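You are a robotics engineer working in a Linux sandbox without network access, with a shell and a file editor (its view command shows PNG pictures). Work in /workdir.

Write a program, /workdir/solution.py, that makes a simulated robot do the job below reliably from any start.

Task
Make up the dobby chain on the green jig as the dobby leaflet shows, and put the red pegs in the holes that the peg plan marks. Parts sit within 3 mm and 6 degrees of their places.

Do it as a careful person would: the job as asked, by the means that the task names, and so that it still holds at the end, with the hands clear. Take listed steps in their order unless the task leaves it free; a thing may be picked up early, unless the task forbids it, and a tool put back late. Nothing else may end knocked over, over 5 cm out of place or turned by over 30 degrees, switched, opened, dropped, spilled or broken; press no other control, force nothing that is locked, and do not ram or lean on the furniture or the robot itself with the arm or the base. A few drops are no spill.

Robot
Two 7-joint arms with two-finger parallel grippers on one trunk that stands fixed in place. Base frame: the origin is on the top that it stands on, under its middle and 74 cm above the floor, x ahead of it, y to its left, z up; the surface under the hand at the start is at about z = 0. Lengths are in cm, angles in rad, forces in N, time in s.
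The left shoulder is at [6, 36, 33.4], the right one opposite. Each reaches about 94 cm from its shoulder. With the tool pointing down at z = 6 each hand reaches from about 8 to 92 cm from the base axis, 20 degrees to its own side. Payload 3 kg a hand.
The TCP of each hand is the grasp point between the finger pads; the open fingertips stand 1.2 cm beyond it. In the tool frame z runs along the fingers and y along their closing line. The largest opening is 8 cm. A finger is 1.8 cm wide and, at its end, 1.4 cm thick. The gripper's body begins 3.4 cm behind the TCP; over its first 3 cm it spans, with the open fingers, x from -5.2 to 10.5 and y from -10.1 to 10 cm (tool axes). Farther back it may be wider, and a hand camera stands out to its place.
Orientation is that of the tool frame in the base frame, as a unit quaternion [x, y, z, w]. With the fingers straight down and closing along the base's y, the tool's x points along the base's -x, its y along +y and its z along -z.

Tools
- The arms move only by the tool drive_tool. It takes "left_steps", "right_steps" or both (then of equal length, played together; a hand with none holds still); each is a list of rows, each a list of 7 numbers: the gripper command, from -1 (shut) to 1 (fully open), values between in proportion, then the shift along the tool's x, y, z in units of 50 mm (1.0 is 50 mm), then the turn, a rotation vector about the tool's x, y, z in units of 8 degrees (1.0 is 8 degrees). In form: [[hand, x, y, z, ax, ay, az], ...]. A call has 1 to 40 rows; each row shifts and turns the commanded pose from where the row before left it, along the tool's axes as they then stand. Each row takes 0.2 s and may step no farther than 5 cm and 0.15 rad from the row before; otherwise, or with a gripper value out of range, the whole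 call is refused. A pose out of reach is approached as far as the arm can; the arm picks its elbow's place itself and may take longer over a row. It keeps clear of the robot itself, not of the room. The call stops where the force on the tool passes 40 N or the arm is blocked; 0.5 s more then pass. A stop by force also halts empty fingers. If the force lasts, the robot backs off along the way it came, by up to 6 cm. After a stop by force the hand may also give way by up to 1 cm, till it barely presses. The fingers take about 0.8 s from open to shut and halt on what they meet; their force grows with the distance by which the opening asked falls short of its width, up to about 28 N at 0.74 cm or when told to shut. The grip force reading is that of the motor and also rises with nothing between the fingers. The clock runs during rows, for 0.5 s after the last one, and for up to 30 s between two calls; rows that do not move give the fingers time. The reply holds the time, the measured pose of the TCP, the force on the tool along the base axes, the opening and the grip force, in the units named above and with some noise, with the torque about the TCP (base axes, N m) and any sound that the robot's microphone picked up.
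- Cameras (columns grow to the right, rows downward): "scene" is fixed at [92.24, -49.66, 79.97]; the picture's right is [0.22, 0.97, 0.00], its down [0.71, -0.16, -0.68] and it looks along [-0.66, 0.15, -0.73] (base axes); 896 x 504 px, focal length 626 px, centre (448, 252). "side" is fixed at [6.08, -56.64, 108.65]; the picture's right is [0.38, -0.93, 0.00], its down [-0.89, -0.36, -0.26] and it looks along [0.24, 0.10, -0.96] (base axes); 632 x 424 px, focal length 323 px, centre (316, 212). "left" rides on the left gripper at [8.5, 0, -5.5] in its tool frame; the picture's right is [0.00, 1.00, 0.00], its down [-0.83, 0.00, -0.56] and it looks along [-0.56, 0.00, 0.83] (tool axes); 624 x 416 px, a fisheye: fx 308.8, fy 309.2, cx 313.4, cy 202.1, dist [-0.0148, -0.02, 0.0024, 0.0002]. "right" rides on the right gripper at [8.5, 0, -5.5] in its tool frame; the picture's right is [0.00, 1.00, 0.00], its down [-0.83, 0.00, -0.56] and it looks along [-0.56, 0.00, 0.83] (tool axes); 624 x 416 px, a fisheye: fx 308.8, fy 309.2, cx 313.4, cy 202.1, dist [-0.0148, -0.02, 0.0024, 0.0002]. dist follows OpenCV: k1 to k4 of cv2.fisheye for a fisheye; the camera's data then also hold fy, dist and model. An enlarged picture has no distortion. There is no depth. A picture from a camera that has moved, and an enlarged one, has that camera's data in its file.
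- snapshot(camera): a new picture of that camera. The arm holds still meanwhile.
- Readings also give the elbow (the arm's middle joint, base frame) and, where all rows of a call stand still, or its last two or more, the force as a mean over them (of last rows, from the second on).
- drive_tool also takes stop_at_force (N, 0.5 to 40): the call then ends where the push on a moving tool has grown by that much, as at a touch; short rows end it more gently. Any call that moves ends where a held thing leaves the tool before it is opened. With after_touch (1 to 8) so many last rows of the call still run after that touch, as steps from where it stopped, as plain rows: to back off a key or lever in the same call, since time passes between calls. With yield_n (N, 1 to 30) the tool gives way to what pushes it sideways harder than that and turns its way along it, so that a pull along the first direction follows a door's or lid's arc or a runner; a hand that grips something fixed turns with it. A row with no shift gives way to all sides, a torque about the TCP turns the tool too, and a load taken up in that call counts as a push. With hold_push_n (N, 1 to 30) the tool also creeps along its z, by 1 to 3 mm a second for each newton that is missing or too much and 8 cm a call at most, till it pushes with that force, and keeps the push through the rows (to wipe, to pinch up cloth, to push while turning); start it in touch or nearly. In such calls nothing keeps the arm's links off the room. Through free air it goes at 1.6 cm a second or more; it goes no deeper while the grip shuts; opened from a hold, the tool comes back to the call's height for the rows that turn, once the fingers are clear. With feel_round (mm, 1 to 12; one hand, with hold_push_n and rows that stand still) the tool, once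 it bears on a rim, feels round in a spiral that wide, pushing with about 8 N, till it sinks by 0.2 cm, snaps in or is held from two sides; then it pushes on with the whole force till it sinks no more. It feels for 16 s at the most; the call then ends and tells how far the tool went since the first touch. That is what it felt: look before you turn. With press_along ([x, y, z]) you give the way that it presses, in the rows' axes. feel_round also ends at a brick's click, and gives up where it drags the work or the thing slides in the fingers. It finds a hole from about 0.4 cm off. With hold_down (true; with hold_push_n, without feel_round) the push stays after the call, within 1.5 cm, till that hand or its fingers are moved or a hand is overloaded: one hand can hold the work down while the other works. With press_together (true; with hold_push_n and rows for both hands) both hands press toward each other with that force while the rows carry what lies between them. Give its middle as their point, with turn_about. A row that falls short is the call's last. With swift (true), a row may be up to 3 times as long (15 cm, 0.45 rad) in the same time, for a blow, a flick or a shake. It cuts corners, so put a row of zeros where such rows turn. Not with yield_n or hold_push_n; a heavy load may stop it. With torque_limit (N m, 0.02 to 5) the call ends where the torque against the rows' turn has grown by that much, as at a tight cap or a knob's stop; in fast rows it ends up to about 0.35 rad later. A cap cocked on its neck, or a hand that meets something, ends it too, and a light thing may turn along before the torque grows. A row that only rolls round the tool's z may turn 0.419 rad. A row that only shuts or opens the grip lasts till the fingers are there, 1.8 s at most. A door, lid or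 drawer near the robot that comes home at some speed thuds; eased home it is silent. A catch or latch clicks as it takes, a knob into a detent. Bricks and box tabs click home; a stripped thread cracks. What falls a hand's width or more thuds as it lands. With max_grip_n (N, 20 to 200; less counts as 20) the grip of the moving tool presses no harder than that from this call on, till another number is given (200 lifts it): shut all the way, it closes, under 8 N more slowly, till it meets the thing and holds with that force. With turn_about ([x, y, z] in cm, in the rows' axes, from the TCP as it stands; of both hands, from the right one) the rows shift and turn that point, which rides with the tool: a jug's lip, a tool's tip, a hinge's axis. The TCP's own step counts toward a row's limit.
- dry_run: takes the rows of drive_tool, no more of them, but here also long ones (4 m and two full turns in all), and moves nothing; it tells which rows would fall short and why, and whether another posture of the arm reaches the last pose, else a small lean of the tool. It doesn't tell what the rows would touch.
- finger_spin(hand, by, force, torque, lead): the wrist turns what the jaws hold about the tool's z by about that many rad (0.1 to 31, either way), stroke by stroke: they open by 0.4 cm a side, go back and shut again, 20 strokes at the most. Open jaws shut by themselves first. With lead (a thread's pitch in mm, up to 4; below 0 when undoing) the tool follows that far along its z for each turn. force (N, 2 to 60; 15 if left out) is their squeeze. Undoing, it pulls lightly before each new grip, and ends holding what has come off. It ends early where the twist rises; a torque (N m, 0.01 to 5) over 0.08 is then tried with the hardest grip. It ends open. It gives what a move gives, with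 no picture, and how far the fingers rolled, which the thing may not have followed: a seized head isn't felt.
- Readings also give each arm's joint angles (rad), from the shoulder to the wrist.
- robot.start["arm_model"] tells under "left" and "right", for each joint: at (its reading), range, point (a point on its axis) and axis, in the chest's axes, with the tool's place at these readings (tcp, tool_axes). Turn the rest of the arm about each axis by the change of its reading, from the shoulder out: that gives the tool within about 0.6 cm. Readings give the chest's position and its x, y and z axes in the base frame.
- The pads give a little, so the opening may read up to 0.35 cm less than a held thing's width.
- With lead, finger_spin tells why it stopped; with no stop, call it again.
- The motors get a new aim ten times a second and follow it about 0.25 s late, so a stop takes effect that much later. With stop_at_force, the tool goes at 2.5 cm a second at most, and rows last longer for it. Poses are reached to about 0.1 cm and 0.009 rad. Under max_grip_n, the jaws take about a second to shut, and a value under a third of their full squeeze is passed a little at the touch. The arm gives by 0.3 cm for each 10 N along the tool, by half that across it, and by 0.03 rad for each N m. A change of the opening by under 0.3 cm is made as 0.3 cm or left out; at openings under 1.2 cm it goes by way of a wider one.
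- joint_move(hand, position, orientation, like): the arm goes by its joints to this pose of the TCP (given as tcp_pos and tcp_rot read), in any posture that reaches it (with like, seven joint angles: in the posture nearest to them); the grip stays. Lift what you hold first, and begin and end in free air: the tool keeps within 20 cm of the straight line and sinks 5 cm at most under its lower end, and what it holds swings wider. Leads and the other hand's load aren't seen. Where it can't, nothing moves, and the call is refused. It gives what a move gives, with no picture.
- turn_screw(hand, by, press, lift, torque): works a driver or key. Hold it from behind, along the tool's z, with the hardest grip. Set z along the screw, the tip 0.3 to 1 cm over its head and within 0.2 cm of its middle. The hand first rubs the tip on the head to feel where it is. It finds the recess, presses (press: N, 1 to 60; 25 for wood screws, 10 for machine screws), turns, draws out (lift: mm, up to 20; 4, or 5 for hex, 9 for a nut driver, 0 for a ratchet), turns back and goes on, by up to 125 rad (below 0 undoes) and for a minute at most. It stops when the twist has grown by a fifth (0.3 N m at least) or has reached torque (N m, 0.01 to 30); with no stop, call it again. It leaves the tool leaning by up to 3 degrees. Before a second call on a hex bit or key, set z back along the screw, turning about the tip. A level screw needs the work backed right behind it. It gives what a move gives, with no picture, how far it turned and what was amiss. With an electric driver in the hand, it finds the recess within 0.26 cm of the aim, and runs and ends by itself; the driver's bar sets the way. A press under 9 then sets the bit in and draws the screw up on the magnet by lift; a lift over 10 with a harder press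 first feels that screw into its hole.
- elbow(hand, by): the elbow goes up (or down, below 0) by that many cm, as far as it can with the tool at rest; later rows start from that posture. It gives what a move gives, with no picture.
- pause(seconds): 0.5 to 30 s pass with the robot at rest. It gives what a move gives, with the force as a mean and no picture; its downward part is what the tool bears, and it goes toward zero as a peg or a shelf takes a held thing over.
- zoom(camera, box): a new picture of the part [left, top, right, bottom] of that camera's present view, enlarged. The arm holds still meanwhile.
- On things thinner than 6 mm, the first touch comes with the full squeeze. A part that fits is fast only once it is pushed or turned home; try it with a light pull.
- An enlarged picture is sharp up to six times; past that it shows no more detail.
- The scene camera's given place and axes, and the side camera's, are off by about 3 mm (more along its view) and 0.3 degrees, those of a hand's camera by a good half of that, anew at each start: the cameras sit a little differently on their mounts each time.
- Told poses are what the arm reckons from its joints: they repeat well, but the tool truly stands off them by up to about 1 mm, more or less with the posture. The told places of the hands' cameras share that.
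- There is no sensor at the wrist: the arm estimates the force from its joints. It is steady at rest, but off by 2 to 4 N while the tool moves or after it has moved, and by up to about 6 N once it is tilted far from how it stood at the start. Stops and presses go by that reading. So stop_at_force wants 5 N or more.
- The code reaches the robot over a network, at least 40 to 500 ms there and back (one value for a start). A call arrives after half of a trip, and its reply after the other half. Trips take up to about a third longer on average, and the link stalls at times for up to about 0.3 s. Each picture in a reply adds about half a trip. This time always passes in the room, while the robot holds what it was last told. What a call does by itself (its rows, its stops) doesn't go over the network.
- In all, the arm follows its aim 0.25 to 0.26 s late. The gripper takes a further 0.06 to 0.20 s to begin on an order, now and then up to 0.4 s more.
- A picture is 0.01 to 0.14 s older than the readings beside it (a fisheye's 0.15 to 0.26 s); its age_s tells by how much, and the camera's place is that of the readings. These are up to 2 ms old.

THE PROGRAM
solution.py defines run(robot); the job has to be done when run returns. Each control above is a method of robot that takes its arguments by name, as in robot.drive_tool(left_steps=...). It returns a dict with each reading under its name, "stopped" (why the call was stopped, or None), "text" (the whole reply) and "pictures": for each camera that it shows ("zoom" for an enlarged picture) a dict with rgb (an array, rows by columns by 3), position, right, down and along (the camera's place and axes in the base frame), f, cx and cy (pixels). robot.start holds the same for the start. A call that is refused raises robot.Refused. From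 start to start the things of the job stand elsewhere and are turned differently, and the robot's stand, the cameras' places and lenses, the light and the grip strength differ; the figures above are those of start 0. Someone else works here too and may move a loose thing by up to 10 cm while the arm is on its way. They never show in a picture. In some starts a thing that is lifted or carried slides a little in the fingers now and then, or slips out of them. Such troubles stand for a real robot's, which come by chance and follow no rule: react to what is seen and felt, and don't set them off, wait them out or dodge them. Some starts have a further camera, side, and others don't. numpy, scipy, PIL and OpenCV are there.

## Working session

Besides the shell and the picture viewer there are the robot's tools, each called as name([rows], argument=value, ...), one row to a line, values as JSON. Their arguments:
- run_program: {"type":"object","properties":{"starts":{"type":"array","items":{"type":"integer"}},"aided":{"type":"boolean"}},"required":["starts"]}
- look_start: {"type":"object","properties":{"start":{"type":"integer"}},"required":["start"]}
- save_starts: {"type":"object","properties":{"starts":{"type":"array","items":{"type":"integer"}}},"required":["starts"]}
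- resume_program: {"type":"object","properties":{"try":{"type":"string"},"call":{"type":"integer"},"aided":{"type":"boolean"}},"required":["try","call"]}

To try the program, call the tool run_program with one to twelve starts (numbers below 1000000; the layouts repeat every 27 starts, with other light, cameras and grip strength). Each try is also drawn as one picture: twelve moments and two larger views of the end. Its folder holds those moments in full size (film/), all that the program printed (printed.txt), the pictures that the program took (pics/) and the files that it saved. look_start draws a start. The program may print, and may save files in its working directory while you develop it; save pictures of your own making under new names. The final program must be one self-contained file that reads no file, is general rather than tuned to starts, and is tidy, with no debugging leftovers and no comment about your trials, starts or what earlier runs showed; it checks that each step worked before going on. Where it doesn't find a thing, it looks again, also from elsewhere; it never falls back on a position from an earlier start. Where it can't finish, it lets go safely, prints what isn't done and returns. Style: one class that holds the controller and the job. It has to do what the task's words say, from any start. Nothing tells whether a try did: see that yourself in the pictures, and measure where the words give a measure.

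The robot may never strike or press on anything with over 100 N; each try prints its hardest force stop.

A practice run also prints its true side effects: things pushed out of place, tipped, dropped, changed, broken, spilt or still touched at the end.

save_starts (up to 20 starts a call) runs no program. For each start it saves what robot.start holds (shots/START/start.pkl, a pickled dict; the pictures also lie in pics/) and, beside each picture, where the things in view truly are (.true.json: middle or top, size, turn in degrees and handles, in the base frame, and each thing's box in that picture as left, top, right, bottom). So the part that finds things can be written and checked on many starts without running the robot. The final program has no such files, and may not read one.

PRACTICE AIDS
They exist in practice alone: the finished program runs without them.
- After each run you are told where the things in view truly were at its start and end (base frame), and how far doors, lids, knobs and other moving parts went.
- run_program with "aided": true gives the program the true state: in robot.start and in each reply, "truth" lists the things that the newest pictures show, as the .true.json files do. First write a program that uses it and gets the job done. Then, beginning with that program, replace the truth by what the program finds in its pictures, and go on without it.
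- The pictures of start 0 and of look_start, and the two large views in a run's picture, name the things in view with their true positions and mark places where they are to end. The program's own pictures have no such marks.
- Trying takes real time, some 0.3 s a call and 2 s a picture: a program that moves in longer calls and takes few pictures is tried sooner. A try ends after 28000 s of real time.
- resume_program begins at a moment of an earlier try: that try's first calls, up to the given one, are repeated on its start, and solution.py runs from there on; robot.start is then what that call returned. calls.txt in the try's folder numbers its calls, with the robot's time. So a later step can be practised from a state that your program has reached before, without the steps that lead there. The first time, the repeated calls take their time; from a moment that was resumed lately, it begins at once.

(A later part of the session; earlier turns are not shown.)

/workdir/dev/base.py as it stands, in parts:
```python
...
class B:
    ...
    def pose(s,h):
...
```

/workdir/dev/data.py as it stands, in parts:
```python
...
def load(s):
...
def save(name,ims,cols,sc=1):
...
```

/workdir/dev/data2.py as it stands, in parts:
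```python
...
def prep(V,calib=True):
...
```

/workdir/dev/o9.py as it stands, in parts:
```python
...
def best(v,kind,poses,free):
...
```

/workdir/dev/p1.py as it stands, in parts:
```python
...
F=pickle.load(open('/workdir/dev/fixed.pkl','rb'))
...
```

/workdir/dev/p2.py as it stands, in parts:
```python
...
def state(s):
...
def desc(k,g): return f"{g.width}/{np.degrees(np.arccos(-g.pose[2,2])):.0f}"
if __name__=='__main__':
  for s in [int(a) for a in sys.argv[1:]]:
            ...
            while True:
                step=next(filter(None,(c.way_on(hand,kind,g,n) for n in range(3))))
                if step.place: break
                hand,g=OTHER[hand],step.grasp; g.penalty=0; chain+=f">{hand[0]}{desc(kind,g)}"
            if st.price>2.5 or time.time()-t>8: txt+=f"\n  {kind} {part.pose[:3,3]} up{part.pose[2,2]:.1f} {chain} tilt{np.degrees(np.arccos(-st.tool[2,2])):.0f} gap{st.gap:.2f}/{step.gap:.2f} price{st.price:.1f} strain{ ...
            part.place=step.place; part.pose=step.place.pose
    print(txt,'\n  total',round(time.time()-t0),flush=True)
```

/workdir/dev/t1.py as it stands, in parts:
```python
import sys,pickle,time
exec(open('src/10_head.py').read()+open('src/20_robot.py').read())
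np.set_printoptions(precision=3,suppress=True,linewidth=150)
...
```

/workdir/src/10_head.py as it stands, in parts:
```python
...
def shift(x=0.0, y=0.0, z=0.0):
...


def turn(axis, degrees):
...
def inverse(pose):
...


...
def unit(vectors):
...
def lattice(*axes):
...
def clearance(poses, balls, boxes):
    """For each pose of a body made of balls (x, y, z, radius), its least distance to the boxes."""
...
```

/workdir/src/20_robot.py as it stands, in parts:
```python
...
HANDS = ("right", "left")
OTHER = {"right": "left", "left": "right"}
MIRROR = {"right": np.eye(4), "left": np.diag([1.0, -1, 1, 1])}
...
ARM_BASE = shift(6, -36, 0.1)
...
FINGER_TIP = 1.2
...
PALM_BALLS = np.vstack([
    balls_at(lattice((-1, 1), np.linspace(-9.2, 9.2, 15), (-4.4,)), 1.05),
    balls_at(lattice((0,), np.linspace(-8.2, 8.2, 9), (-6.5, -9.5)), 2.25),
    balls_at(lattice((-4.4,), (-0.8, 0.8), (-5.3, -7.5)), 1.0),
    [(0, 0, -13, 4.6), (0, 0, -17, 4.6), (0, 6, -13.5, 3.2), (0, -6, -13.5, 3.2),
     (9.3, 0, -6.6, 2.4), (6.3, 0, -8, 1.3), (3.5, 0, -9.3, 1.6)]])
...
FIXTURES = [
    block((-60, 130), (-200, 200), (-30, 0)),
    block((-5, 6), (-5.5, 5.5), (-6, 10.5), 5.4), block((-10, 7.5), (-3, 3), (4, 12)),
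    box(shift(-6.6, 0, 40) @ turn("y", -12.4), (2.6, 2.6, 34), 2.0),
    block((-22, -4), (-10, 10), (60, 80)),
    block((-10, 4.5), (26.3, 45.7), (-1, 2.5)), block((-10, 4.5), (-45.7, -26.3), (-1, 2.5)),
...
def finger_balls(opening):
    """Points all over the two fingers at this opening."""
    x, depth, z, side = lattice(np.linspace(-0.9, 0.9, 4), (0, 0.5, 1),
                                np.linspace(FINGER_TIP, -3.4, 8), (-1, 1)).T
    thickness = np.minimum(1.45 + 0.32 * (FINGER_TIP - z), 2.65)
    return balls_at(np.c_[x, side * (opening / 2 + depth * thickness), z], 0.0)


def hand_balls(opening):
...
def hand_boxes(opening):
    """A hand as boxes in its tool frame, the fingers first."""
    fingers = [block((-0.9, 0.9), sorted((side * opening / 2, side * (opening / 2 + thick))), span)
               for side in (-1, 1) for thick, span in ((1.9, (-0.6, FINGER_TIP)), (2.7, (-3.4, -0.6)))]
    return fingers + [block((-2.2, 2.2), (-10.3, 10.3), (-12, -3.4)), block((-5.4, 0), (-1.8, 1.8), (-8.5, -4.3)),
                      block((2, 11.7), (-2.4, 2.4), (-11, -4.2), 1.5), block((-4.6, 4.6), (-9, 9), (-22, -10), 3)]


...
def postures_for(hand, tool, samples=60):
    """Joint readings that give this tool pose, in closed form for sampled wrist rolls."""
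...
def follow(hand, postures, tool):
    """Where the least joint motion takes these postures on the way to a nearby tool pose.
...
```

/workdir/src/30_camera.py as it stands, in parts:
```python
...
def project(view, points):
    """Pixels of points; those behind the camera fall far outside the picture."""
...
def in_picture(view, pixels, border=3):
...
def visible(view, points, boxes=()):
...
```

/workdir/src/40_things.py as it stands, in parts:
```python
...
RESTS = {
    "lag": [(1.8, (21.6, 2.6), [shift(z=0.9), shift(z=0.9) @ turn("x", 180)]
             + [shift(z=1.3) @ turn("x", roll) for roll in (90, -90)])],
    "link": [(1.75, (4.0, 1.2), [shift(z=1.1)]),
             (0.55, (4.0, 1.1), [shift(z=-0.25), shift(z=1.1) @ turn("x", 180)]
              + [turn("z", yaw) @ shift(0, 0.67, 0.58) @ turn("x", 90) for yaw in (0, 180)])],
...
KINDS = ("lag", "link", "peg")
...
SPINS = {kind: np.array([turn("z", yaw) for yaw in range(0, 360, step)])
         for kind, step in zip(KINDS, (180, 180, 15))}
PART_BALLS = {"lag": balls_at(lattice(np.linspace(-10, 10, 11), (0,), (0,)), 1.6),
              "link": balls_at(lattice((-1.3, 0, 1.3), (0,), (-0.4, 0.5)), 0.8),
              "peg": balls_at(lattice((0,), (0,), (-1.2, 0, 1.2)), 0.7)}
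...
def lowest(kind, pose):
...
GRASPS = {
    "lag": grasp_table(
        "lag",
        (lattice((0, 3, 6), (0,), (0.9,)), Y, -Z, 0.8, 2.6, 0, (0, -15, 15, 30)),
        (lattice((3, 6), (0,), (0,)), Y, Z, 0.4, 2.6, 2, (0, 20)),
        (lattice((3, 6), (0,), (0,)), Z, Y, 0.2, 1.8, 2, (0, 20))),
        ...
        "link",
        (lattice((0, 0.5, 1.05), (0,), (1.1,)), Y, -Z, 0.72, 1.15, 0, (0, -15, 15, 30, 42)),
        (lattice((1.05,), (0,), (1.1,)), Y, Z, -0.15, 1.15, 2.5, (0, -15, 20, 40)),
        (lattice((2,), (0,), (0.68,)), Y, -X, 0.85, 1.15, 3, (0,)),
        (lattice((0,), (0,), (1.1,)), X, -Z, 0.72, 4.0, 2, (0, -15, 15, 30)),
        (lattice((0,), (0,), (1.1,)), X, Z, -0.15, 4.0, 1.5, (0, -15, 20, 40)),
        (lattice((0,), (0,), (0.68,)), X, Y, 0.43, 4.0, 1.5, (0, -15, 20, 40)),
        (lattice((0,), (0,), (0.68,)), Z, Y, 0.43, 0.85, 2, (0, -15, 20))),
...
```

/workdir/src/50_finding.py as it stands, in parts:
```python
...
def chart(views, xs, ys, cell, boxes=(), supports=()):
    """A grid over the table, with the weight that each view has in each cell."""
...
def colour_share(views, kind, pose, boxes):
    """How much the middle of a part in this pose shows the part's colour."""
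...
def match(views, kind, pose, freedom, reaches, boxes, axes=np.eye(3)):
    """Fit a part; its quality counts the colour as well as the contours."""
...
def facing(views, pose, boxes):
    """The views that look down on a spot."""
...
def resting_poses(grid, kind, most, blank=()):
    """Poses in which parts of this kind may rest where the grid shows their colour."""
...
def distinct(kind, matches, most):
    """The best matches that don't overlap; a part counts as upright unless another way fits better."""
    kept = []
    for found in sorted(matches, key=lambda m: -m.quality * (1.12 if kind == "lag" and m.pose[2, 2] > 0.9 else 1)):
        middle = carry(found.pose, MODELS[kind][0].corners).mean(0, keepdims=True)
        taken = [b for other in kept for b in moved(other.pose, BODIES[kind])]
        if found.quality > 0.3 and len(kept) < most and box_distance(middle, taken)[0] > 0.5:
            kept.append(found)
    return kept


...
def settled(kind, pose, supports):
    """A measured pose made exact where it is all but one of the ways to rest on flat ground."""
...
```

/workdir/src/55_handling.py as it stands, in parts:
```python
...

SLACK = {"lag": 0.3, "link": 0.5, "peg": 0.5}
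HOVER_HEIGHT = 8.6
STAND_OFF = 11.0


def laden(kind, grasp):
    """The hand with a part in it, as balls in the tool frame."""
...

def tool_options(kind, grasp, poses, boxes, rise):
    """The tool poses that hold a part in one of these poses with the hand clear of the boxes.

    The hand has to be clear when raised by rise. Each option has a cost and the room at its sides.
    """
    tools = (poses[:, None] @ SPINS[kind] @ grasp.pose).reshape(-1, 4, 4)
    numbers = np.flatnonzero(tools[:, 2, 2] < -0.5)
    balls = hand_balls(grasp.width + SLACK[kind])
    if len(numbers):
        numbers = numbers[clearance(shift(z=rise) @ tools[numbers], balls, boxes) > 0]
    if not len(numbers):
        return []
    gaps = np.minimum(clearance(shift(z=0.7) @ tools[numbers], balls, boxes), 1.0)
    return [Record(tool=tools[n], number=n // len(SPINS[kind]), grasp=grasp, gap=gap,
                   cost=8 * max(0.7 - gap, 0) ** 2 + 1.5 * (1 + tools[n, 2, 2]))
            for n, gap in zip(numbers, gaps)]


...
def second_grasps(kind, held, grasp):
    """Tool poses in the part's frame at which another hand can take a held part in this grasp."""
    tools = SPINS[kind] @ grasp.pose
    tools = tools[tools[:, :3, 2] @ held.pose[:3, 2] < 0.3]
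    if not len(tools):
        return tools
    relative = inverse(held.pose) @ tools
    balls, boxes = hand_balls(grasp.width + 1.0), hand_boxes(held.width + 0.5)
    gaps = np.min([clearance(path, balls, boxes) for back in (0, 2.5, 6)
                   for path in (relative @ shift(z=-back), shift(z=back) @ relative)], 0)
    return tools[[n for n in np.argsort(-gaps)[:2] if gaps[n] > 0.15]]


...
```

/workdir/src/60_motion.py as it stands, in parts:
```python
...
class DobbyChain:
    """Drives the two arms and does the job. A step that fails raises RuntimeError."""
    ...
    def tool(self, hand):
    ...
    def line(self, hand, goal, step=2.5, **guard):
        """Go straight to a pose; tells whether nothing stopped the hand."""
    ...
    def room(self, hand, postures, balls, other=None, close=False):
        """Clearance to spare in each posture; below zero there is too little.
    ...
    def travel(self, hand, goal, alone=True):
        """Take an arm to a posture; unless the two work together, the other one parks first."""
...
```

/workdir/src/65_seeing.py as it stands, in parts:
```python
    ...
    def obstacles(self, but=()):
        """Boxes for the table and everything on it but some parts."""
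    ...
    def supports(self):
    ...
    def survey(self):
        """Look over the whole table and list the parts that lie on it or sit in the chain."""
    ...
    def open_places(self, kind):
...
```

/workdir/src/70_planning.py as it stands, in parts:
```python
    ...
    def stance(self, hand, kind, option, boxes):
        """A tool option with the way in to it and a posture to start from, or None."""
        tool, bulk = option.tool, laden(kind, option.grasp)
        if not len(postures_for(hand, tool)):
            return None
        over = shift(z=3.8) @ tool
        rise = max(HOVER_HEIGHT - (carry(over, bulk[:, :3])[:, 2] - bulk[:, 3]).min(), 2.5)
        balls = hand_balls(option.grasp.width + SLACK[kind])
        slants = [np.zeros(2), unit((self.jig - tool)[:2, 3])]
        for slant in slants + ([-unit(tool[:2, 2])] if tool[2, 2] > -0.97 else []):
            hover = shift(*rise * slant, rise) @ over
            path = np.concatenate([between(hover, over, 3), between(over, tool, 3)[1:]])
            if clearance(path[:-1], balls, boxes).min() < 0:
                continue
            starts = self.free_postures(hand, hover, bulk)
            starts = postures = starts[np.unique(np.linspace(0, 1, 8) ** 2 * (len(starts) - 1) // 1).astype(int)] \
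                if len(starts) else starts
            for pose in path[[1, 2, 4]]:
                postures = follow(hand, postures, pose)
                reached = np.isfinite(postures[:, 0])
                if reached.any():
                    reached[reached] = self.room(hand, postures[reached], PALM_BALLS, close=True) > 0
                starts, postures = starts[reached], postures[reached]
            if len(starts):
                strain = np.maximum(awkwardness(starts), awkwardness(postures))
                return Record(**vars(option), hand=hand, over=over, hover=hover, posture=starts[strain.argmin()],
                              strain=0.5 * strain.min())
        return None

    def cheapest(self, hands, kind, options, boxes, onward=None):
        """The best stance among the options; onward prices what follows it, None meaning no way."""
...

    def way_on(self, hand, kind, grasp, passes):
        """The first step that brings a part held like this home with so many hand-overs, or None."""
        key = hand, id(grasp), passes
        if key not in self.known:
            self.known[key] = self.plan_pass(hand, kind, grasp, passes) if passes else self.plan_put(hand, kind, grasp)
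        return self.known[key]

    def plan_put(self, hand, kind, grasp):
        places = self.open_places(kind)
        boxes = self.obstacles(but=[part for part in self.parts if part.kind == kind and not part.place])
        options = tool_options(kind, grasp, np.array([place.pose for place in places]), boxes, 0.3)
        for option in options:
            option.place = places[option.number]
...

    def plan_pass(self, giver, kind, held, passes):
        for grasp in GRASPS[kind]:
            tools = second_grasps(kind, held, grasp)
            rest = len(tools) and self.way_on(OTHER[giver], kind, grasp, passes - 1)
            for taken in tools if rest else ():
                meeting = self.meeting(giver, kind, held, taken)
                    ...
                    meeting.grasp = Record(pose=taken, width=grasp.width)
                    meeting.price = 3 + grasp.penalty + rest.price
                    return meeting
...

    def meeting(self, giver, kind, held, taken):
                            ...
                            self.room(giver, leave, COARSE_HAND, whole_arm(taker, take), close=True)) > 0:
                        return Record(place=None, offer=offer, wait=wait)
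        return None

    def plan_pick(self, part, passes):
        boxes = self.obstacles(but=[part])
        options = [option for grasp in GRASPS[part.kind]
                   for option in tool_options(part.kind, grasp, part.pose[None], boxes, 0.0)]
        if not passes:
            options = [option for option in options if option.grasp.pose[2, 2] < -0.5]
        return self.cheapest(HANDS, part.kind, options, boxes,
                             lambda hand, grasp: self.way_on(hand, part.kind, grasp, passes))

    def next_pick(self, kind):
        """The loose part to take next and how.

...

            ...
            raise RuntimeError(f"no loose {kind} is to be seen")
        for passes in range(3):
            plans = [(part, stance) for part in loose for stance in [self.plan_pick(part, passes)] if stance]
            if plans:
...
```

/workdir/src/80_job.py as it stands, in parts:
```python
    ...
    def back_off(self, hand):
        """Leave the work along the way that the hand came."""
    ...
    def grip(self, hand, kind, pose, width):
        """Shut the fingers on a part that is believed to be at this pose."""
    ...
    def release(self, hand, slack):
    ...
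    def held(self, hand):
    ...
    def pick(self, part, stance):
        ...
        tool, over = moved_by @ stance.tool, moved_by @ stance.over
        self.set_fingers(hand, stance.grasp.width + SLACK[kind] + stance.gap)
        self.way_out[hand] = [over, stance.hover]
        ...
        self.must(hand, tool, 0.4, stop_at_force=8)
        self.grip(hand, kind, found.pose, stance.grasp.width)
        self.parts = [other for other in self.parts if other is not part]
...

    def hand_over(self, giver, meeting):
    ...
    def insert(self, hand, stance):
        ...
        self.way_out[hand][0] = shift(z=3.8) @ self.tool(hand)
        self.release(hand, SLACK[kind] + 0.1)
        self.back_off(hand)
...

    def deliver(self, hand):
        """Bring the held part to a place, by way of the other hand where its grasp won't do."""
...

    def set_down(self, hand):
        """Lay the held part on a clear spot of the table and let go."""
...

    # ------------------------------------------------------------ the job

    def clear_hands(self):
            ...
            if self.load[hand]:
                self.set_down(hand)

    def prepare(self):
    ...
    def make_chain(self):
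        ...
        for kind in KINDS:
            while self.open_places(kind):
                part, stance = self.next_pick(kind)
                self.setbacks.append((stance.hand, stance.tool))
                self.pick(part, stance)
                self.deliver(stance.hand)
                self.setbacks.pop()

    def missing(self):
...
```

```bash
cd /workdir; python3 - <<'E'
def sub(p,*pairs):
    s=open(p).read()
    for a,b in zip(pairs[::2],pairs[1::2]):
        assert a in s,(p,a)
        s=s.replace(a,b)
    open(p,'w').write(s)
open('dev/sub.py','w').write('''def sub(p,*pairs):
    p='/workdir/src/'+p; s=open(p).read()
    for a,b in zip(pairs[::2],pairs[1::2]):
        assert a in s,(p,a)
        s=s.replace(a,b)
    open(p,'w').write(s)
''')
sub('src/20_robot.py','thickness = np.minimum(1.45 + 0.32 * (FINGER_TIP - z), 2.65)','thickness = np.interp(FINGER_TIP - z, (1.8, 2.5, 3.6, 4.6), (1.45, 1.6, 2.3, 2.65))',
 '((1.9, (-0.6, FINGER_TIP)), (2.7, (-3.4, -0.6)))','((1.55, (-1.2, FINGER_TIP)), (2.7, (-3.4, -1.2)))')
sub('src/55_handling.py','SLACK = {"lag": 0.3, "link": 0.5, "peg": 0.5}','SLACK = 0.3','SLACK[kind]','SLACK',
 'def tool_options(kind, grasp, poses, boxes, rise):','def tool_options(kind, grasp, poses, boxes, rise, roll=0):',
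 '''Each option has a cost and the room at its sides.
    """
    tools = (poses[:, None] @ SPINS[kind] @ grasp.pose).reshape(-1, 4, 4)''','''With a roll it comes askew, and the part rights
    itself between the pads. Each option has a cost and the room at its sides.
    """
    skew = shift(z=0.9) @ turn("x", roll) @ shift(z=-0.9)
    tools = (poses[:, None] @ SPINS[kind] @ grasp.pose @ skew).reshape(-1, 4, 4)
    tools[:, 2, 3] += abs(np.radians(roll)) * min(grasp.width / 2 + 1.6, 2.0) * (kind != "lag")''',
 'grasp=grasp, gap=gap,\n                   cost=8 * max(0.7 - gap, 0) ** 2 + 1.5 * (1 + tools[n, 2, 2]))','grasp=grasp, skew=skew, gap=gap,\n                   cost=8 * max(0.7 - gap, 0) ** 2 + 1.5 * (1 + tools[n, 2, 2]) + 0.3 * abs(roll))')
sub('src/70_planning.py','SLACK[kind]','SLACK','''        options = [option for grasp in GRASPS[part.kind]
                   for option in tool_options(part.kind, grasp, part.pose[None], boxes, 0.0)]''','''        rolls = (0,) if part.kind == "peg" and part.pose[2, 2] > 0.9 else (0, -7, 7, -13, 13)
        options = [option for grasp, roll in product(GRASPS[part.kind], rolls)
                   for option in tool_options(part.kind, grasp, part.pose[None], boxes, 0.0, roll)]''')
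sub('src/80_job.py','stance.grasp.width + SLACK[kind] + stance.gap','stance.grasp.width + SLACK + stance.gap','self.release(hand, SLACK[kind] + 0.1)','self.release(hand, 0.4 if kind == "lag" else 0.55)',
 'self.grip(hand, kind, found.pose, stance.grasp.width)','self.grip(hand, kind, tool @ stance.skew @ inverse(tool) @ found.pose, stance.grasp.width)')
sub('src/40_things.py','''(lattice((0,), (0,), (1.1,)), X, -Z,''','''(lattice((0,), (0, 0.5), (1.1,)), X, -Z,''','''(lattice((0,), (0,), (1.1,)), X, Z,''','''(lattice((0,), (0, 0.5), (1.1,)), X, Z,''',
 '''(lattice((0,), (0,), (0.68,)), X, Y,''','''(lattice((0,), (0,), (0.68, 0.2, 1.15)), X, Y,''','''lattice((0, 3, 6), (0,), (0.9,))''','''lattice((0, 3, 6, 8), (0,), (0.9,))''')
sub('src/50_finding.py','(1.12 if kind == "lag" and m.pose[2, 2] > 0.9 else 1)','(1.4 if kind == "lag" and m.pose[2, 2] > 0.9 else 1)')
E
export OMP_NUM_THREADS=1; (python3 dev/p1.py 1 6 21 > /tmp/a.txt &  python3 dev/p1.py 15 17 22 > /tmp/b.txt; wait; cat /tmp/a.txt /tmp/b.txt)
cat > dev/p3.py <<'E'
exec(open('/workdir/dev/p2.py').read().split("if __name__")[0])
s,x,y=int(sys.argv[1]),float(sys.argv[2]),float(sys.argv[3])
c=state(s); part=min(c.parts,key=lambda p:np.hypot(*p.pose[:2,3]-(x,y))); kind=part.kind
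for p in c.parts:
    if KINDS.index(p.kind)<KINDS.index(kind): p.place=c.open_places(p.kind)[0]; p.pose=p.place.pose
c.parts=[p for p in c.parts if p.kind!=kind or p is part]
print(part.pose[:3].round(2).tolist())
boxes=c.obstacles(but=[part]); O=[o for g in GRASPS[kind] for r in (0,-7,7,-13,13) for o in tool_options(kind,g,part.pose[None],boxes,0,r)]
print(len(O),'options')
for h in HANDS:
    ik=[o for o in O if len(postures_for(h,o.tool))]; best=[]
    for o in ik:
        q=postures_for(h,o.tool); best.append(c.room(h,q,PALM_BALLS,close=True).max())
    ok=[o for o,b in zip(ik,best) if b>0]; S=[o for o in ok if c.stance(h,kind,o,boxes)]
    print(h,'ik',len(ik),'room',len(ok),max(best,default=None),'stance',len(S),sorted({(desc(kind,o.grasp),*[int(bool(c.way_on(h,kind,o.grasp,n))) for n in range(3)]) for o in S[:25]}))
E
for a in "0 20 -43" "0 18.5 -32.5" "4 47 -35" "4 37 -49" "1 31.6 -7.4" "13 36 -21" "15 32 -7.5" "6 39 -8" "13 46 10"; do python3 dev/p3.py $a; done
```

```text
1 [4, 6, 10] 5 6 17 25.1
6 [4, 6, 10] 3 6 17 22.3
21 [4, 6, 9] 4 6 17 23.8
{'lag': 44, 'link': 89, 'peg': 27}
15 [4, 6, 10] 3 6 17 21.7
17 [4, 6, 10] 1 6 17 23.0
22 [4, 6, 10] 2 6 17 23.5
{'lag': 44, 'link': 89, 'peg': 27}
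[[0.54, -0.84, 0.0, 20.27], [0.84, 0.54, 0.0, -42.85], [0.0, 0.0, 1.0, 1.1]]
82 options
right ik 71 room 9 1.5394271296883568 stance 0 []
left ik 20 room 0 -0.12384569787917354 stance 0 []
[[-0.0, 0.06, -1.0, 18.56], [-0.0, -1.0, -0.06, -32.53], [-1.0, 0.0, 0.0, 0.6]]
19 options
right ik 19 room 0 -2.164724262242106 stance 0 []
left ik 19 room 6 1.0374940679411113 stance 4 [('1.2/128', 0, 0, 1)]
[[-0.13, -0.99, 0.0, 47.16], [0.99, -0.13, 0.0, -34.86], [0.0, 0.0, 1.0, 0.9]]
66 options
right ik 66 room 66 8.309229060811298 stance 66 [('2.6/0', 1, 0, 1), ('2.6/15', 1, 0, 1), ('2.6/30', 1, 0, 1)]
left ik 45 room 45 8.276848680216451 stance 45 [('2.6/0', 1, 0, 1), ('2.6/15', 1, 0, 1), ('2.6/30', 1, 0, 1)]
[[1.0, 0.03, 0.0, 37.09], [0.03, -1.0, -0.0, -49.04], [0.0, 0.0, -1.0, 1.1]]
12 options
right ik 12 room 12 8.309229060811298 stance 12 [('4.0/160', 0, 1, 0), ('4.0/165', 0, 1, 0), ('4.0/180', 0, 1, 0)]
left ik 0 room 0 None stance 0 []
[[0.51, 0.0, -0.86, 31.59], [-0.86, 0.0, -0.51, -7.43], [0.0, 1.0, 0.0, 0.58]]
13 options
right ik 13 room 13 8.309229060811294 stance 13 [('0.85/90', 0, 1, 1)]
left ik 13 room 13 8.29366817160691 stance 13 [('0.85/90', 0, 1, 1)]
[[0.95, -0.33, 0.0, 35.85], [0.33, 0.95, 0.0, -21.23], [0.0, 0.0, 1.0, 1.1]]
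28 options
right ik 28 room 28 8.339828830895154 stance 28 [('1.15/15', 1, 0, 1), ('1.15/30', 1, 0, 1), ('4.0/0', 1, 0, 1), ('4.0/15', 1, 0, 1), ('4.0/30', 1, 0, 1)]
left ik 28 room 28 8.31425767195917 stance 28 [('1.15/15', 1, 0, 1), ('1.15/30', 1, 0, 1), ('4.0/0', 1, 0, 1), ('4.0/15', 1, 0, 1), ('4.0/30', 1, 0, 1)]
[[-0.29, -0.29, -0.91, 31.84], [-0.96, 0.04, 0.29, -7.51], [-0.04, 0.96, -0.29, 0.96]]
11 options
right ik 11 room 11 8.30922906081129 stance 11 [('0.85/90', 0, 1, 1)]
left ik 11 room 11 8.29543524599659 stance 11 [('0.85/90', 0, 1, 1)]
[[0.91, -0.0, 0.42, 39.34], [0.42, 0.0, -0.91, -7.82], [0.0, 1.0, 0.0, 0.58]]
12 options
right ik 12 room 12 8.309229060811294 stance 12 [('0.85/90', 0, 1, 1)]
left ik 12 room 12 8.321588372709993 stance 12 [('0.85/90', 0, 1, 1)]
[[0.21, -0.98, 0.0, 46.61], [0.98, 0.21, 0.0, 10.0], [0.0, 0.0, 1.0, 0.9]]
43 options
right ik 43 room 43 8.30225611291673 stance 43 [('2.6/0', 1, 0, 1), ('2.6/15', 1, 0, 1)]
left ik 43 room 43 8.309229060811294 stance 43 [('2.6/0', 1, 0, 1), ('2.6/15', 1, 0, 1)]
```

```bash
cd /workdir; cat >> dev/p3.py <<'E'
if len(sys.argv)>4:
  h=sys.argv[4]
  for o in O:
    q=postures_for(h,o.tool)
    if not len(q): continue
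    r=c.room(h,q,PALM_BALLS,close=True)
    if r.max()<-0.3: continue
    b=q[r.argmax()]; txt=f"{desc(kind,o.grasp)} z{o.tool[:3,2]} x{o.tool[:3,0]} {r.max():.1f} {b} |"
    for dz in (2,3.8,6,8,10):
        b=follow(h,b,shift(z=dz)@o.tool)[0]
        if np.isnan(b[0]): txt+=' nan'; break
        txt+=f" {c.room(h,[b],PALM_BALLS,close=True)[0]:.1f}/{c.room(h,[b],laden(kind,o.grasp))[0]:.1f}"
    print(txt)
E
python3 dev/p3.py 0 20 -43 right | cut -c1-200
```

```text
[[0.54, -0.84, 0.0, 20.27], [0.84, 0.54, 0.0, -42.85], [0.0, 0.0, 1.0, 1.1]]
82 options
right ik 71 room 9 1.5394271296883568 stance 0 []
left ik 20 room 0 -0.12384569787917354 stance 0 []
4.0/15 z[-0.15  0.24 -0.96] x[ 0.81 -0.52 -0.26] 1.0 [-0.41  0.43 -0.42  2.78 -2.39 -0.34 -0.98] | 1.3/-5.5 1.7/-3.7 1.5/-1.5 nan
4.0/15 z[-0.09  0.33 -0.94] x[ 0.81 -0.52 -0.26] 1.0 [-0.62  0.44 -0.33  2.78 -2.35 -0.37 -1.13] | 1.3/-5.4 1.6/-3.6 1.4/-1.4 nan
4.0/15 z[-0.15  0.24 -0.96] x[ 0.81 -0.52 -0.26] 1.5 [-0.41  0.44 -0.4   2.76 -2.42 -0.35 -0.94] | 1.8/-5.5 2.2/-3.7 2.0/-1.5 nan
4.0/15 z[-0.09  0.33 -0.94] x[ 0.81 -0.52 -0.26] 1.5 [-0.67  0.45 -0.26  2.75 -2.43 -0.37 -1.04] | 1.8/-5.4 2.1/-3.6 1.9/-1.4 nan
4.0/15 z[-0.22  0.14 -0.97] x[ 0.81 -0.52 -0.26] 0.6 [-0.14  0.44 -0.54  2.78 -2.44 -0.31 -0.79] | 0.9/-5.6 1.4/-3.8 1.1/-1.6 nan
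4.0/15 z[-0.28  0.04 -0.96] x[ 0.81 -0.52 -0.26] 0.8 [ 0.16  0.48 -0.66  2.75 -2.52 -0.33 -0.54] | 1.1/-5.5 1.5/-3.7 1.3/-1.5 nan
4.0/15 z[-0.15  0.24 -0.96] x[ 0.81 -0.52 -0.26] 0.5 [-0.43  0.42 -0.4   2.79 -2.4  -0.32 -0.98] | 0.9/-5.5 1.2/-3.7 1.0/-1.5 nan
4.0/15 z[-0.33 -0.05 -0.94] x[ 0.81 -0.52 -0.26] 1.0 [-0.39  0.46  0.33  2.74  2.51 -0.38  1.11] | 1.3/-5.4 1.6/-3.6 1.4/-1.4 nan
4.0/15 z[-0.09  0.33 -0.94] x[ 0.81 -0.52 -0.26] 0.5 [-0.65  0.44 -0.31  2.79 -2.36 -0.35 -1.13] | 0.8/-5.4 1.1/-3.6 0.9/-1.4 nan
4.0/30 z[-0.35  0.37 -0.86] x[-0.73  0.47  0.5 ] -0.2 [ 1.09  0.67 -1.22  2.95  1.18  1.02 -0.79] | -0.4/-5.5 nan
4.0/30 z[-0.29  0.45 -0.84] x[-0.73  0.47  0.5 ] -0.3 [ 1.04  0.72 -1.24  2.95  1.23  1.13 -0.89] | -0.6/-5.4 nan
```

```bash
cd /workdir; python3 - <<'E'
exec(open('dev/sub.py').read())
sub('70_planning.py','''        slants = [np.zeros(2), unit((self.jig - tool)[:2, 3])]
''','''        slants = [np.zeros(2), unit((self.jig - tool)[:2, 3]), 1.3 * unit((tool - MIRROR[hand] @ ARM_BASE)[:2, 3])]
''','''            starts = postures = starts[np.unique(np.linspace(0, 1, 8) ** 2 * (len(starts) - 1) // 1).astype(int)] \\
                if len(starts) else starts
''','''            starts = postures = np.vstack([starts[:3], starts[3::len(starts) // 6 + 1]])
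''')
sub('40_things.py','X, -Z, 0.72, 4.0, 2, (0, -15, 15, 30))','X, -Z, 0.72, 4.0, 2, (0, -15, 15, 30, 44))','Y, -Z, 0.72, 1.15, 0, (0, -15, 15, 30, 42))','Y, -Z, 0.72, 1.15, 0, (0, -15, 15, 30, 44))')
E
export OMP_NUM_THREADS=1; (timeout 550 python3 dev/p2.py 0 1 4 9 11 16 > /tmp/a.txt 2>&1 &  timeout 550 python3 dev/p2.py 13 15 6 17 21 22 > /tmp/b.txt 2>&1; wait; cat /tmp/a.txt /tmp/b.txt | grep -E '^[0-9]|FAIL|>|total|Error|price([6-9]|1[0-9])')
```

```text
0:
  link [ 20.27 -42.85   1.1 ] up1.0 r4.0/44 tilt44 gap0.46/0.83 price14.8 strain1.4 t6
  peg [ 18.56 -32.53   0.6 ] up0.0 l1.2/128>r3.6/90>l1.2/20 tilt39 gap0.26/1.00 price17.8 strain0.2 t4 
  total 47
1:
  lag [24.68 43.26  0.9 ] up-1.0 l2.6/160>r2.6/0 tilt20 gap1.00/0.27 price9.4 strain1.2 t0
  link [19.97 -2.4   0.58] up0.0 l0.85/90>r4.0/15 tilt0 gap0.85/0.83 price11.2 strain0.1 t3
  link [31.59 -7.43  0.58] up0.0 l0.85/90>r4.0/105>l1.15/15 tilt15 gap0.44/0.79 price14.9 strain0.2 t5
  peg [ 8.25 -3.47  1.8 ] up1.0 l1.2/42 tilt42 gap0.10/0.76 price8.1 strain0.1 t1
  peg [41.78 -7.83  0.6 ] up0.0 l1.2/90>r1.2/0 tilt0 gap0.84/0.93 price8.5 strain0.0 t3 
  total 37
4:
  lag [ 47.16 -34.86   0.9 ] up1.0 r2.6/15 tilt17 gap0.47/0.27 price7.9 strain0.2 t1
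  link [ 18.63 -44.55   1.1 ] up1.0 r1.15/44 tilt44 gap0.82/1.00 price7.3 strain1.8 t4
  FAIL no way was found to take hold of a link [(array([ 37.09, -49.04,   1.1 ]), array([ 0.,  0., -1.]))] t5
  peg [ 26.77 -47.47   0.6 ] up0.0 r1.2/90>l1.2/20 tilt0 gap0.84/1.00 price13.7 strain2.1 t2 
  total 42
9:
  link [ 23.86 -58.75   0.59] up0.0 r4.0/90>l1.15/140>r1.15/15 tilt0 gap0.26/1.00 price21.9 strain2.2 t7
  FAIL no way was found to take hold of a link [(array([ 33.53, -49.37,   1.1 ]), array([ 0.,  0., -1.]))] t1
  peg [ 13.97 -49.03   1.8 ] up1.0 r1.2/42 tilt42 gap1.00/1.00 price6.4 strain1.3 t6
  total 45
11:
  link [ 23.85 -57.3    1.1 ] up1.0 r1.15/30 tilt31 gap0.59/1.00 price6.2 strain0.3 t2
  link [ 20.01 -56.15   1.1 ] up-1.0 r4.0/160>l1.15/0 tilt20 gap0.54/0.89 price9.7 strain1.7 t3
  FAIL no way was found to take hold of a link [(array([ 45.08, -52.71,   0.58]), array([0., 1., 0.]))] t4
  peg [ 18.79 -32.     0.6 ] up0.0 l1.2/110>r1.2/0 tilt21 gap0.77/1.00 price16.2 strain0.5 t2 
  total 37
16:
  link [ 27.27 -72.02   1.1 ] up1.0 r4.0/0 tilt0 gap0.69/0.83 price7.3 strain0.1 t4
  peg [ 19.2  -41.03   1.8 ] up1.0 l1.2/30 tilt30 gap1.00/1.00 price6.4 strain1.8 t3
  total 34
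13:
  link [ 35.85 -21.23   1.1 ] up1.0 r4.0/15 tilt17 gap0.63/0.83 price7.5 strain0.5 t1
  link [ 46.67 -21.3    1.1 ] up-1.0 l1.15/165>r1.15/0 tilt15 gap0.85/0.55 price9.4 strain0.1 t1 
  total 34
15:
  link [ 35.34 -32.97   0.58] up0.0 l0.85/90>r4.0/15 tilt15 gap0.72/0.83 price12.0 strain0.1 t3
  link [31.84 -7.51  0.96] up-0.3 l0.85/90>r4.0/165>l1.15/0 tilt24 gap0.39/0.89 price14.8 strain0.1 t5 
  total 32
6:
  link [39.34 -7.82  0.58] up0.0 r0.85/90>l4.0/165>r1.15/0 tilt21 gap0.16/0.89 price15.0 strain0.0 t5 
  total 28
17:
  link [ 38.44 -42.13   0.58] up0.0 r4.0/105>l1.15/15 tilt15 gap0.57/0.83 price10.5 strain1.4 t6 
  total 34
21:
  link [ 9.2  -7.83  1.1 ] up1.0 l4.0/15 tilt15 gap0.91/0.83 price6.1 strain0.2 t4
  link [44.4  -7.12  1.1 ] up-1.0 l4.0/180>r1.15/0 tilt0 gap0.85/0.89 price5.2 strain0.0 t2
  link [28.37 -8.91  1.1 ] up-1.0 l4.0/180>r1.15/0 tilt0 gap0.36/0.89 price6.8 strain0.1 t1
  peg [46.63  0.89  0.6 ] up0.0 l1.2/110>r1.2/0 tilt20 gap0.84/1.00 price9.6 strain0.2 t1
  FAIL no loose peg is to be seen [] t0 
  total 30
22:
  link [ 9.76 -0.69  1.1 ] up1.0 r1.15/44 tilt44 gap0.34/0.85 price9.1 strain0.1 t5
  peg [19.72  0.6   0.6 ] up0.0 l1.2/90>r1.2/0 tilt0 gap0.84/1.00 price9.2 strain0.4 t1 
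  total 33
```

```bash
cd /workdir; python3 - <<'E'
exec(open('dev/sub.py').read())
sub('70_planning.py','''    def way_on(self, hand, kind, grasp, passes):
        """The first step that brings a part held like this home with so many hand-overs, or None."""
        key = hand, id(grasp), passes
        if key not in self.known:
            self.known[key] = self.plan_pass(hand, kind, grasp, passes) if passes else self.plan_put(hand, kind, grasp)
        return self.known[key]
''','''    def way_on(self, hand, kind, grasp, way):
        """The plan for going on in one of the WAYS with a part held like this, or None."""
        key = hand, id(grasp), way
        if key not in self.known:
            planner = {"seat": self.plan_seat, "pass": self.plan_pass, "rest": self.plan_rest}[way]
            self.known[key] = planner(hand, kind, grasp)
        return self.known[key]
''','def plan_put(self','def plan_seat(self','''    def plan_pass(self, giver, kind, held, passes):
        for grasp in GRASPS[kind]:
            tools = second_grasps(kind, held, grasp)
            rest = len(tools) and self.way_on(OTHER[giver], kind, grasp, passes - 1)
''','''    def plan_rest(self, hand, kind, grasp):
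        """How to lay a part on a clear spot of the table, as far as may be where both arms reach."""
        boxes = self.obstacles()
        rests = [rest for _, _, rests in RESTS[kind] for rest in rests if lowest(kind, rest) > -0.1]
        poses = np.array([self.jig @ shift(x, y) @ turn("z", yaw) @ rest for rest in rests
                          for x, y, yaw in lattice(range(-12, 9, 4), range(-48, 37, 4), (0, 90))])
        poses = poses[clearance(poses, PART_BALLS[kind], boxes[1:]) > 3.5]
        distances = np.linalg.norm(poses[:, :2, 3] - (34, 0), axis=1)
        nearest = np.argsort(distances)[:12 * len(rests)]
        options = tool_options(kind, grasp, poses[nearest], boxes, 0.3)
        for option in options:
            option.pose = poses[nearest[option.number]]
            option.cost += 0.1 * distances[nearest[option.number]]
        return self.cheapest([hand], kind, options, boxes)

    def plan_pass(self, giver, kind, held):
        for grasp in GRASPS[kind]:
            tools = second_grasps(kind, held, grasp) if grasp.pose[2, 2] < -0.5 else ()
            rest = len(tools) and self.way_on(OTHER[giver], kind, grasp, "seat")
''','Record(place=None, offer=offer, wait=wait)','Record(offer=offer, wait=wait)',
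'def plan_pick(self, part, passes):','def plan_pick(self, part, way):','        if not passes:\n','        if way == "seat":\n','part.kind, grasp, passes))','part.kind, grasp, way))',
'''        for passes in range(3):
            plans = [(part, stance) for part in loose for stance in [self.plan_pick(part, passes)] if stance]''','''        for way in WAYS:
            plans = [(part, stance) for part in loose for stance in [self.plan_pick(part, way)] if stance]''',
'''                    meeting.price = 3 + grasp.penalty + rest.price''','''                    meeting.price = grasp.penalty + rest.price''')
sub('55_handling.py','STAND_OFF = 11.0\n','''STAND_OFF = 11.0
# What may follow a pick, the best first: seat the part, pass it to the other hand, or rest it on the table.
WAYS = ("seat", "pass", "rest")
''','held.pose[:3, 2] < 0.3]','held.pose[:3, 2] < 0.6]','''    balls, boxes = hand_balls(grasp.width + 1.0), hand_boxes(held.width + 0.5)
''','''    balls = np.vstack([hand_balls(grasp.width + 1.2), finger_balls(grasp.width)])
    boxes = hand_boxes(held.width + 1.0) + hand_boxes(held.width)[:4]
''')
s=open('src/80_job.py').read()
a=s.index("    def deliver"); b=s.index("    # ------------------------------------------------------------ the job")
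s=s[:a]+'''    def set_down(self, hand, stance):
        """Lay the held part on the table and let go; without a stance, right below the hand."""
        kind = self.load[hand].kind
        self.way_out[hand] = [self.tool(hand)]
        if stance:
            self.travel(hand, stance.posture)
            self.way_out[hand] = [stance.over, stance.hover]
            self.line(hand, stance.over, 1.0, stop_at_force=8)
        self.line(hand, shift(z=-lowest(kind, self.held(hand)) - 0.15) @ self.tool(hand), 0.25, stop_at_force=6)
        pose = settled(kind, self.held(hand), self.supports())
        self.release(hand, 1.0)
        self.back_off(hand)
        self.parts.append(Record(kind=kind, pose=pose, place=None, certain=True))

    def deliver(self, hand):
        """Seat the held part, by way of the other hand where its grasp won't do, or rest it for a new grasp."""
        for _ in range(5):
            load, self.known = self.load[hand], {}
            seat = self.way_on(hand, load.kind, load, "seat")
            meeting = None if seat else self.way_on(hand, load.kind, load, "pass")
            if meeting:
                hand = self.hand_over(hand, meeting)
            elif not seat:
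                break
            elif self.insert(hand, seat):
                return
        self.set_down(hand, self.plan_rest(hand, self.load[hand].kind, self.load[hand]))

'''+s[b:]
s=s.replace("                self.set_down(hand)\n","                self.set_down(hand, self.plan_rest(hand, self.load[hand].kind, self.load[hand]))\n")
s=s.replace('''            while self.open_places(kind):
                part, stance = self.next_pick(kind)
                self.setbacks.append((stance.hand, stance.tool))
                self.pick(part, stance)
                self.deliver(stance.hand)
                self.setbacks.pop()
''','''            picks = 2 * len(self.open_places(kind)) + 1
            while self.open_places(kind):
                if not picks:
                    raise RuntimeError(f"new grasps bring no {kind} nearer to its place")
                picks -= 1
                part, stance = self.next_pick(kind)
                self.setbacks.append((stance.hand, stance.tool))
                self.pick(part, stance)
                self.deliver(stance.hand)
                self.setbacks.pop()
''')
open('src/80_job.py','w').write(s)
s=open('dev/p2.py').read()
s=s.replace('''                step=next(filter(None,(c.way_on(hand,kind,g,n) for n in range(3))))
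                if step.place: break''','''                step=next(filter(None,(c.way_on(hand,kind,g,n) for n in WAYS)))
                if hasattr(step,'place'): break
                if hasattr(step,'pose'): chain+=f'>rest{step.pose[:3,3]}'; step.place=None; break''').replace("part.place=step.place; part.pose=step.place.pose","part.place=step.place; part.pose=(step.place or step).pose")
open('dev/p2.py','w').write(s)
E
cat > dev/p4.py <<'E'
exec(open('/workdir/dev/p1.py').read().split("for s in [int")[0])
_d=distinct
def distinct(kind,M,most):
    k=_d(kind,M,most)
    if kind==want: 
        for m in sorted(M,key=lambda m:-m.quality)[:most+9]: print(kind,m.pose[:3,3],m.pose[2,:3],round(m.quality,2),m.count,any(m is x for x in k))
    return k
for s,want in ((1,'lag'),(21,'peg')):
    V,T=load(s); prep(V); c=DobbyChain(Record(start=V[0].reading)); c.jig=F[s]['jig']
    c.views_of=lambda *a:[v for v in V if v.tag in('survey','jig')]
    c.read_plan=lambda p:np.array([[1,1,0,0,1,0],[0,1,1,0,0,0],[0,0,1,1,0,1],[1,0,0,1,0,0]]); c.inspect=lambda p:0
    c.survey()
E
export OMP_NUM_THREADS=1; python3 dev/p4.py & (timeout 550 python3 dev/p2.py 0 4 9 11 6 | grep -E '^[0-9]|FAIL|>|total|Error' > /tmp/a.txt); wait; cat /tmp/a.txt
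```

```text
lag [33.47 37.1   1.11] [ 0.  0. -1.] 0.61 371 False
lag [28.57 24.19  1.1 ] [ 0.  0. -1.] 0.6 496 False
lag [33.45 37.11  1.07] [0. 0. 1.] 0.59 876 True
lag [28.51 24.17  1.1 ] [0. 0. 1.] 0.56 1178 True
lag [24.68 43.26  1.05] [ 0.  0. -1.] 0.56 332 True
lag [32.4  31.49  1.11] [ 0.  0. -1.] 0.53 445 False
lag [32.39 31.48  1.08] [0. 0. 1.] 0.52 1054 True
lag [33.51 36.82  1.43] [ 0. -1.  0.] 0.42 365 False
lag [25.11 42.92  1.4 ] [ 0. -1.  0.] 0.42 324 False
lag [28.45 24.32  0.98] [ 0. -1.  0.] 0.39 635 False
lag [32.34 31.72  0.92] [ 0. -1.  0.] 0.36 577 False
lag [28.43 24.34  0.96] [0. 1. 0.] 0.32 853 False
lag [32.43 31.33  1.33] [0. 1. 0.] 0.31 809 False
peg [ 31.44 -33.1    1.9 ] [0. 0. 1.] 0.53 222 True
peg [ 47.67 -19.72   1.88] [0. 0. 1.] 0.53 215 True
peg [23.97 -6.27  1.95] [0. 0. 1.] 0.52 410 True
peg [ 47.8  -10.28   1.91] [0. 0. 1.] 0.52 180 True
peg [49.55 14.53  1.92] [0. 0. 1.] 0.51 313 True
peg [ 20.66 -31.96   1.92] [0. 0. 1.] 0.5 305 True
peg [45.21  5.36  1.93] [0. 0. 1.] 0.5 300 True
peg [21.18 15.55  1.97] [0. 0. 1.] 0.49 342 True
peg [46.63  0.89  0.79] [-1.  0.  0.] 0.46 400 True
peg [47.9   1.02  0.7 ] [-1.  0.  0.] 0.34 389 False
peg [ 20.96 -33.85   0.81] [-1.  0.  0.] 0.18 349 False
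peg [ 48.39 -20.99   0.82] [-1.  0.  0.] 0.17 259 False
peg [ 20.81 -32.48   0.87] [-1.  0.  0.] 0.15 357 False
peg [45.7   3.97  0.66] [-1.  0.  0.] 0.1 363 False
peg [ 47.91 -20.     0.81] [-1.  0.  0.] 0.1 224 False
peg [51.06 15.19  0.77] [-1.  0.  0.] 0.1 375 False
peg [ 48.8  -18.43   0.62] [-1.  0.  0.] 0.09 233 False
peg [23.43 -5.37  0.8 ] [-1.  0.  0.] 0.08 248 False
peg [21.35 15.65  0.91] [-1.  0.  0.] 0.08 317 False
0:
  peg [ 18.56 -32.53   0.6 ] up0.0 l1.2/128>rest[34.27 -0.97  0.6 ] tilt39 gap0.26/0.84 price10.0 strain0.2 t4
  total 47
4:
  link [ 37.09 -49.04   1.1 ] up-1.0 r4.0/180>rest[33.51 -1.04  1.1 ] tilt0 gap0.66/0.85 price4.8 strain1.2 t3
  link [33.51 -1.04  1.1 ] up-1.0 l4.0/180>r1.15/0 tilt0 gap0.85/0.89 price5.5 strain0.0 t2
  peg [ 26.77 -47.47   0.6 ] up0.0 r1.2/90>l1.2/20 tilt0 gap0.84/1.00 price10.7 strain2.1 t2 
  total 43
9:
  link [ 23.86 -58.75   0.59] up0.0 r4.0/90>rest[33.53 -1.7   0.58] tilt0 gap0.26/0.85 price9.9 strain2.1 t4
  link [33.53 -1.7   0.58] up0.0 r4.0/105>l1.15/0 tilt15 gap0.85/0.89 price3.2 strain0.1 t5
  FAIL no way was found to take hold of a link [(array([ 33.53, -49.37,   1.1 ]), array([ 0.,  0., -1.]))] t1
  total 40
11:
  link [ 20.01 -56.15   1.1 ] up-1.0 r4.0/160>l1.15/0 tilt20 gap0.54/0.89 price6.7 strain1.7 t2
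  link [ 45.08 -52.71   0.58] up0.0 r4.0/90>rest[32.88 -7.07  0.58] tilt0 gap0.85/0.85 price3.9 strain0.0 t2
  link [32.88 -7.07  0.58] up0.0 l4.0/105>r1.15/0 tilt15 gap0.85/0.89 price6.1 strain0.3 t12
  peg [ 18.79 -32.     0.6 ] up0.0 l1.2/110>r1.2/20 tilt21 gap0.77/0.30 price14.3 strain0.5 t2 
  total 51
6:
  link [39.34 -7.82  0.58] up0.0 r0.85/90>rest[24.87 26.86  0.58] tilt7 gap0.16/0.85 price11.6 strain0.1 t3
  link [24.87 26.86  0.58] up0.0 r4.0/130>l1.15/0 tilt41 gap0.76/0.89 price9.1 strain0.3 t8 
  total 34
```

```bash
cd /workdir; sed -i 's/for n in range(3)\]/for n in WAYS]/' dev/p3.py; python3 dev/p3.py 9 33.5 -49.4; cat > dev/p5.py <<'E'
exec(open('/workdir/dev/p1.py').read().split("for s in [int")[0])
V,T=load(21); prep(V); c=pickle.load(open('dev/state21.pkl','rb')); W=[v for v in V if v.tag in('survey','jig')]
print([t['centre'] for t in T if 'peg' in t['name']])
ims=[]
P=np.array([[4.6,-9,2.0]])
for v in W:
    uv=project(v,P)[0]
    if in_picture(v,uv[None])[0]:
        print(uv,visible(v,P),visible(v,P,FIXTURES[1:]),unit(v.origin-P)[0,2]); a,b=uv.astype(int); ims.append(cv2.resize(v.rgb[max(b-40,0):b+40,max(a-40,0):a+40],None,fx=3,fy=3))
V,T=load(1); prep(V); W=[v for v in V if v.tag in('survey','jig')]
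t=[t for t in T if 'lag' in t['name'] and t['centre'][1]>42][0]; print(t); p=shift(*t['centre'])@turn('z',t['yaw'])
grid=chart(W,(0,50),(20,58),0.3,FIXTURES[1:]); R=resting_poses(grid,'lag',5)
for r in R:
    if abs(r[1,3]-43)<2 and r[2,2]>0.9:
        m=match(facing(W,r,FIXTURES[1:]),'lag',r,(0.4, 0.4, 0.15, 0, 0, 8), (0.7, 0.3),FIXTURES[1:]); print(r[:3,3],r[:2,0],m.pose[:3,3],m.pose[:2,0],m.quality,colour_share(facing(W,r,FIXTURES[1:]),'lag',m.pose,FIXTURES[1:]))
save('dev/v.png',ims,5)
E
python3 dev/p5.py
```

```text
[[-0.81, 0.59, 0.0, 33.53], [0.59, 0.81, 0.0, -49.37], [0.0, 0.0, -1.0, 1.1]]
0 options
right ik 0 room 0 None stance 0 []
left ik 0 room 0 None stance 0 []
[[6.0, -3.9, 1.8], [21.2, 15.5, 1.8], [49.6, 14.6, 1.8], [20.8, -32.0, 1.8], [24.0, -6.3, 1.8], [31.5, -33.1, 1.8]]
[534.78  77.51] [ True] [ True] 0.8132395654031147
[323.23  91.64] [ True] [ True] 0.9373334549111235
[123.61 107.35] [ True] [ True] 0.7676250743618592
{'name': 'dobby lag', 'centre': [23.6, 43.2, 0.9], 'size': [21.6, 2.6, 1.8], 'yaw': -175.0, 'tilt': 0, 'foot_top_z': [0.0, 1.8]}
[23.7 43.1  0.9] [0.99 0.1 ] [23.54 43.15  1.05] [1.   0.08] 0.5947925064682427 0.9705882352941176
```

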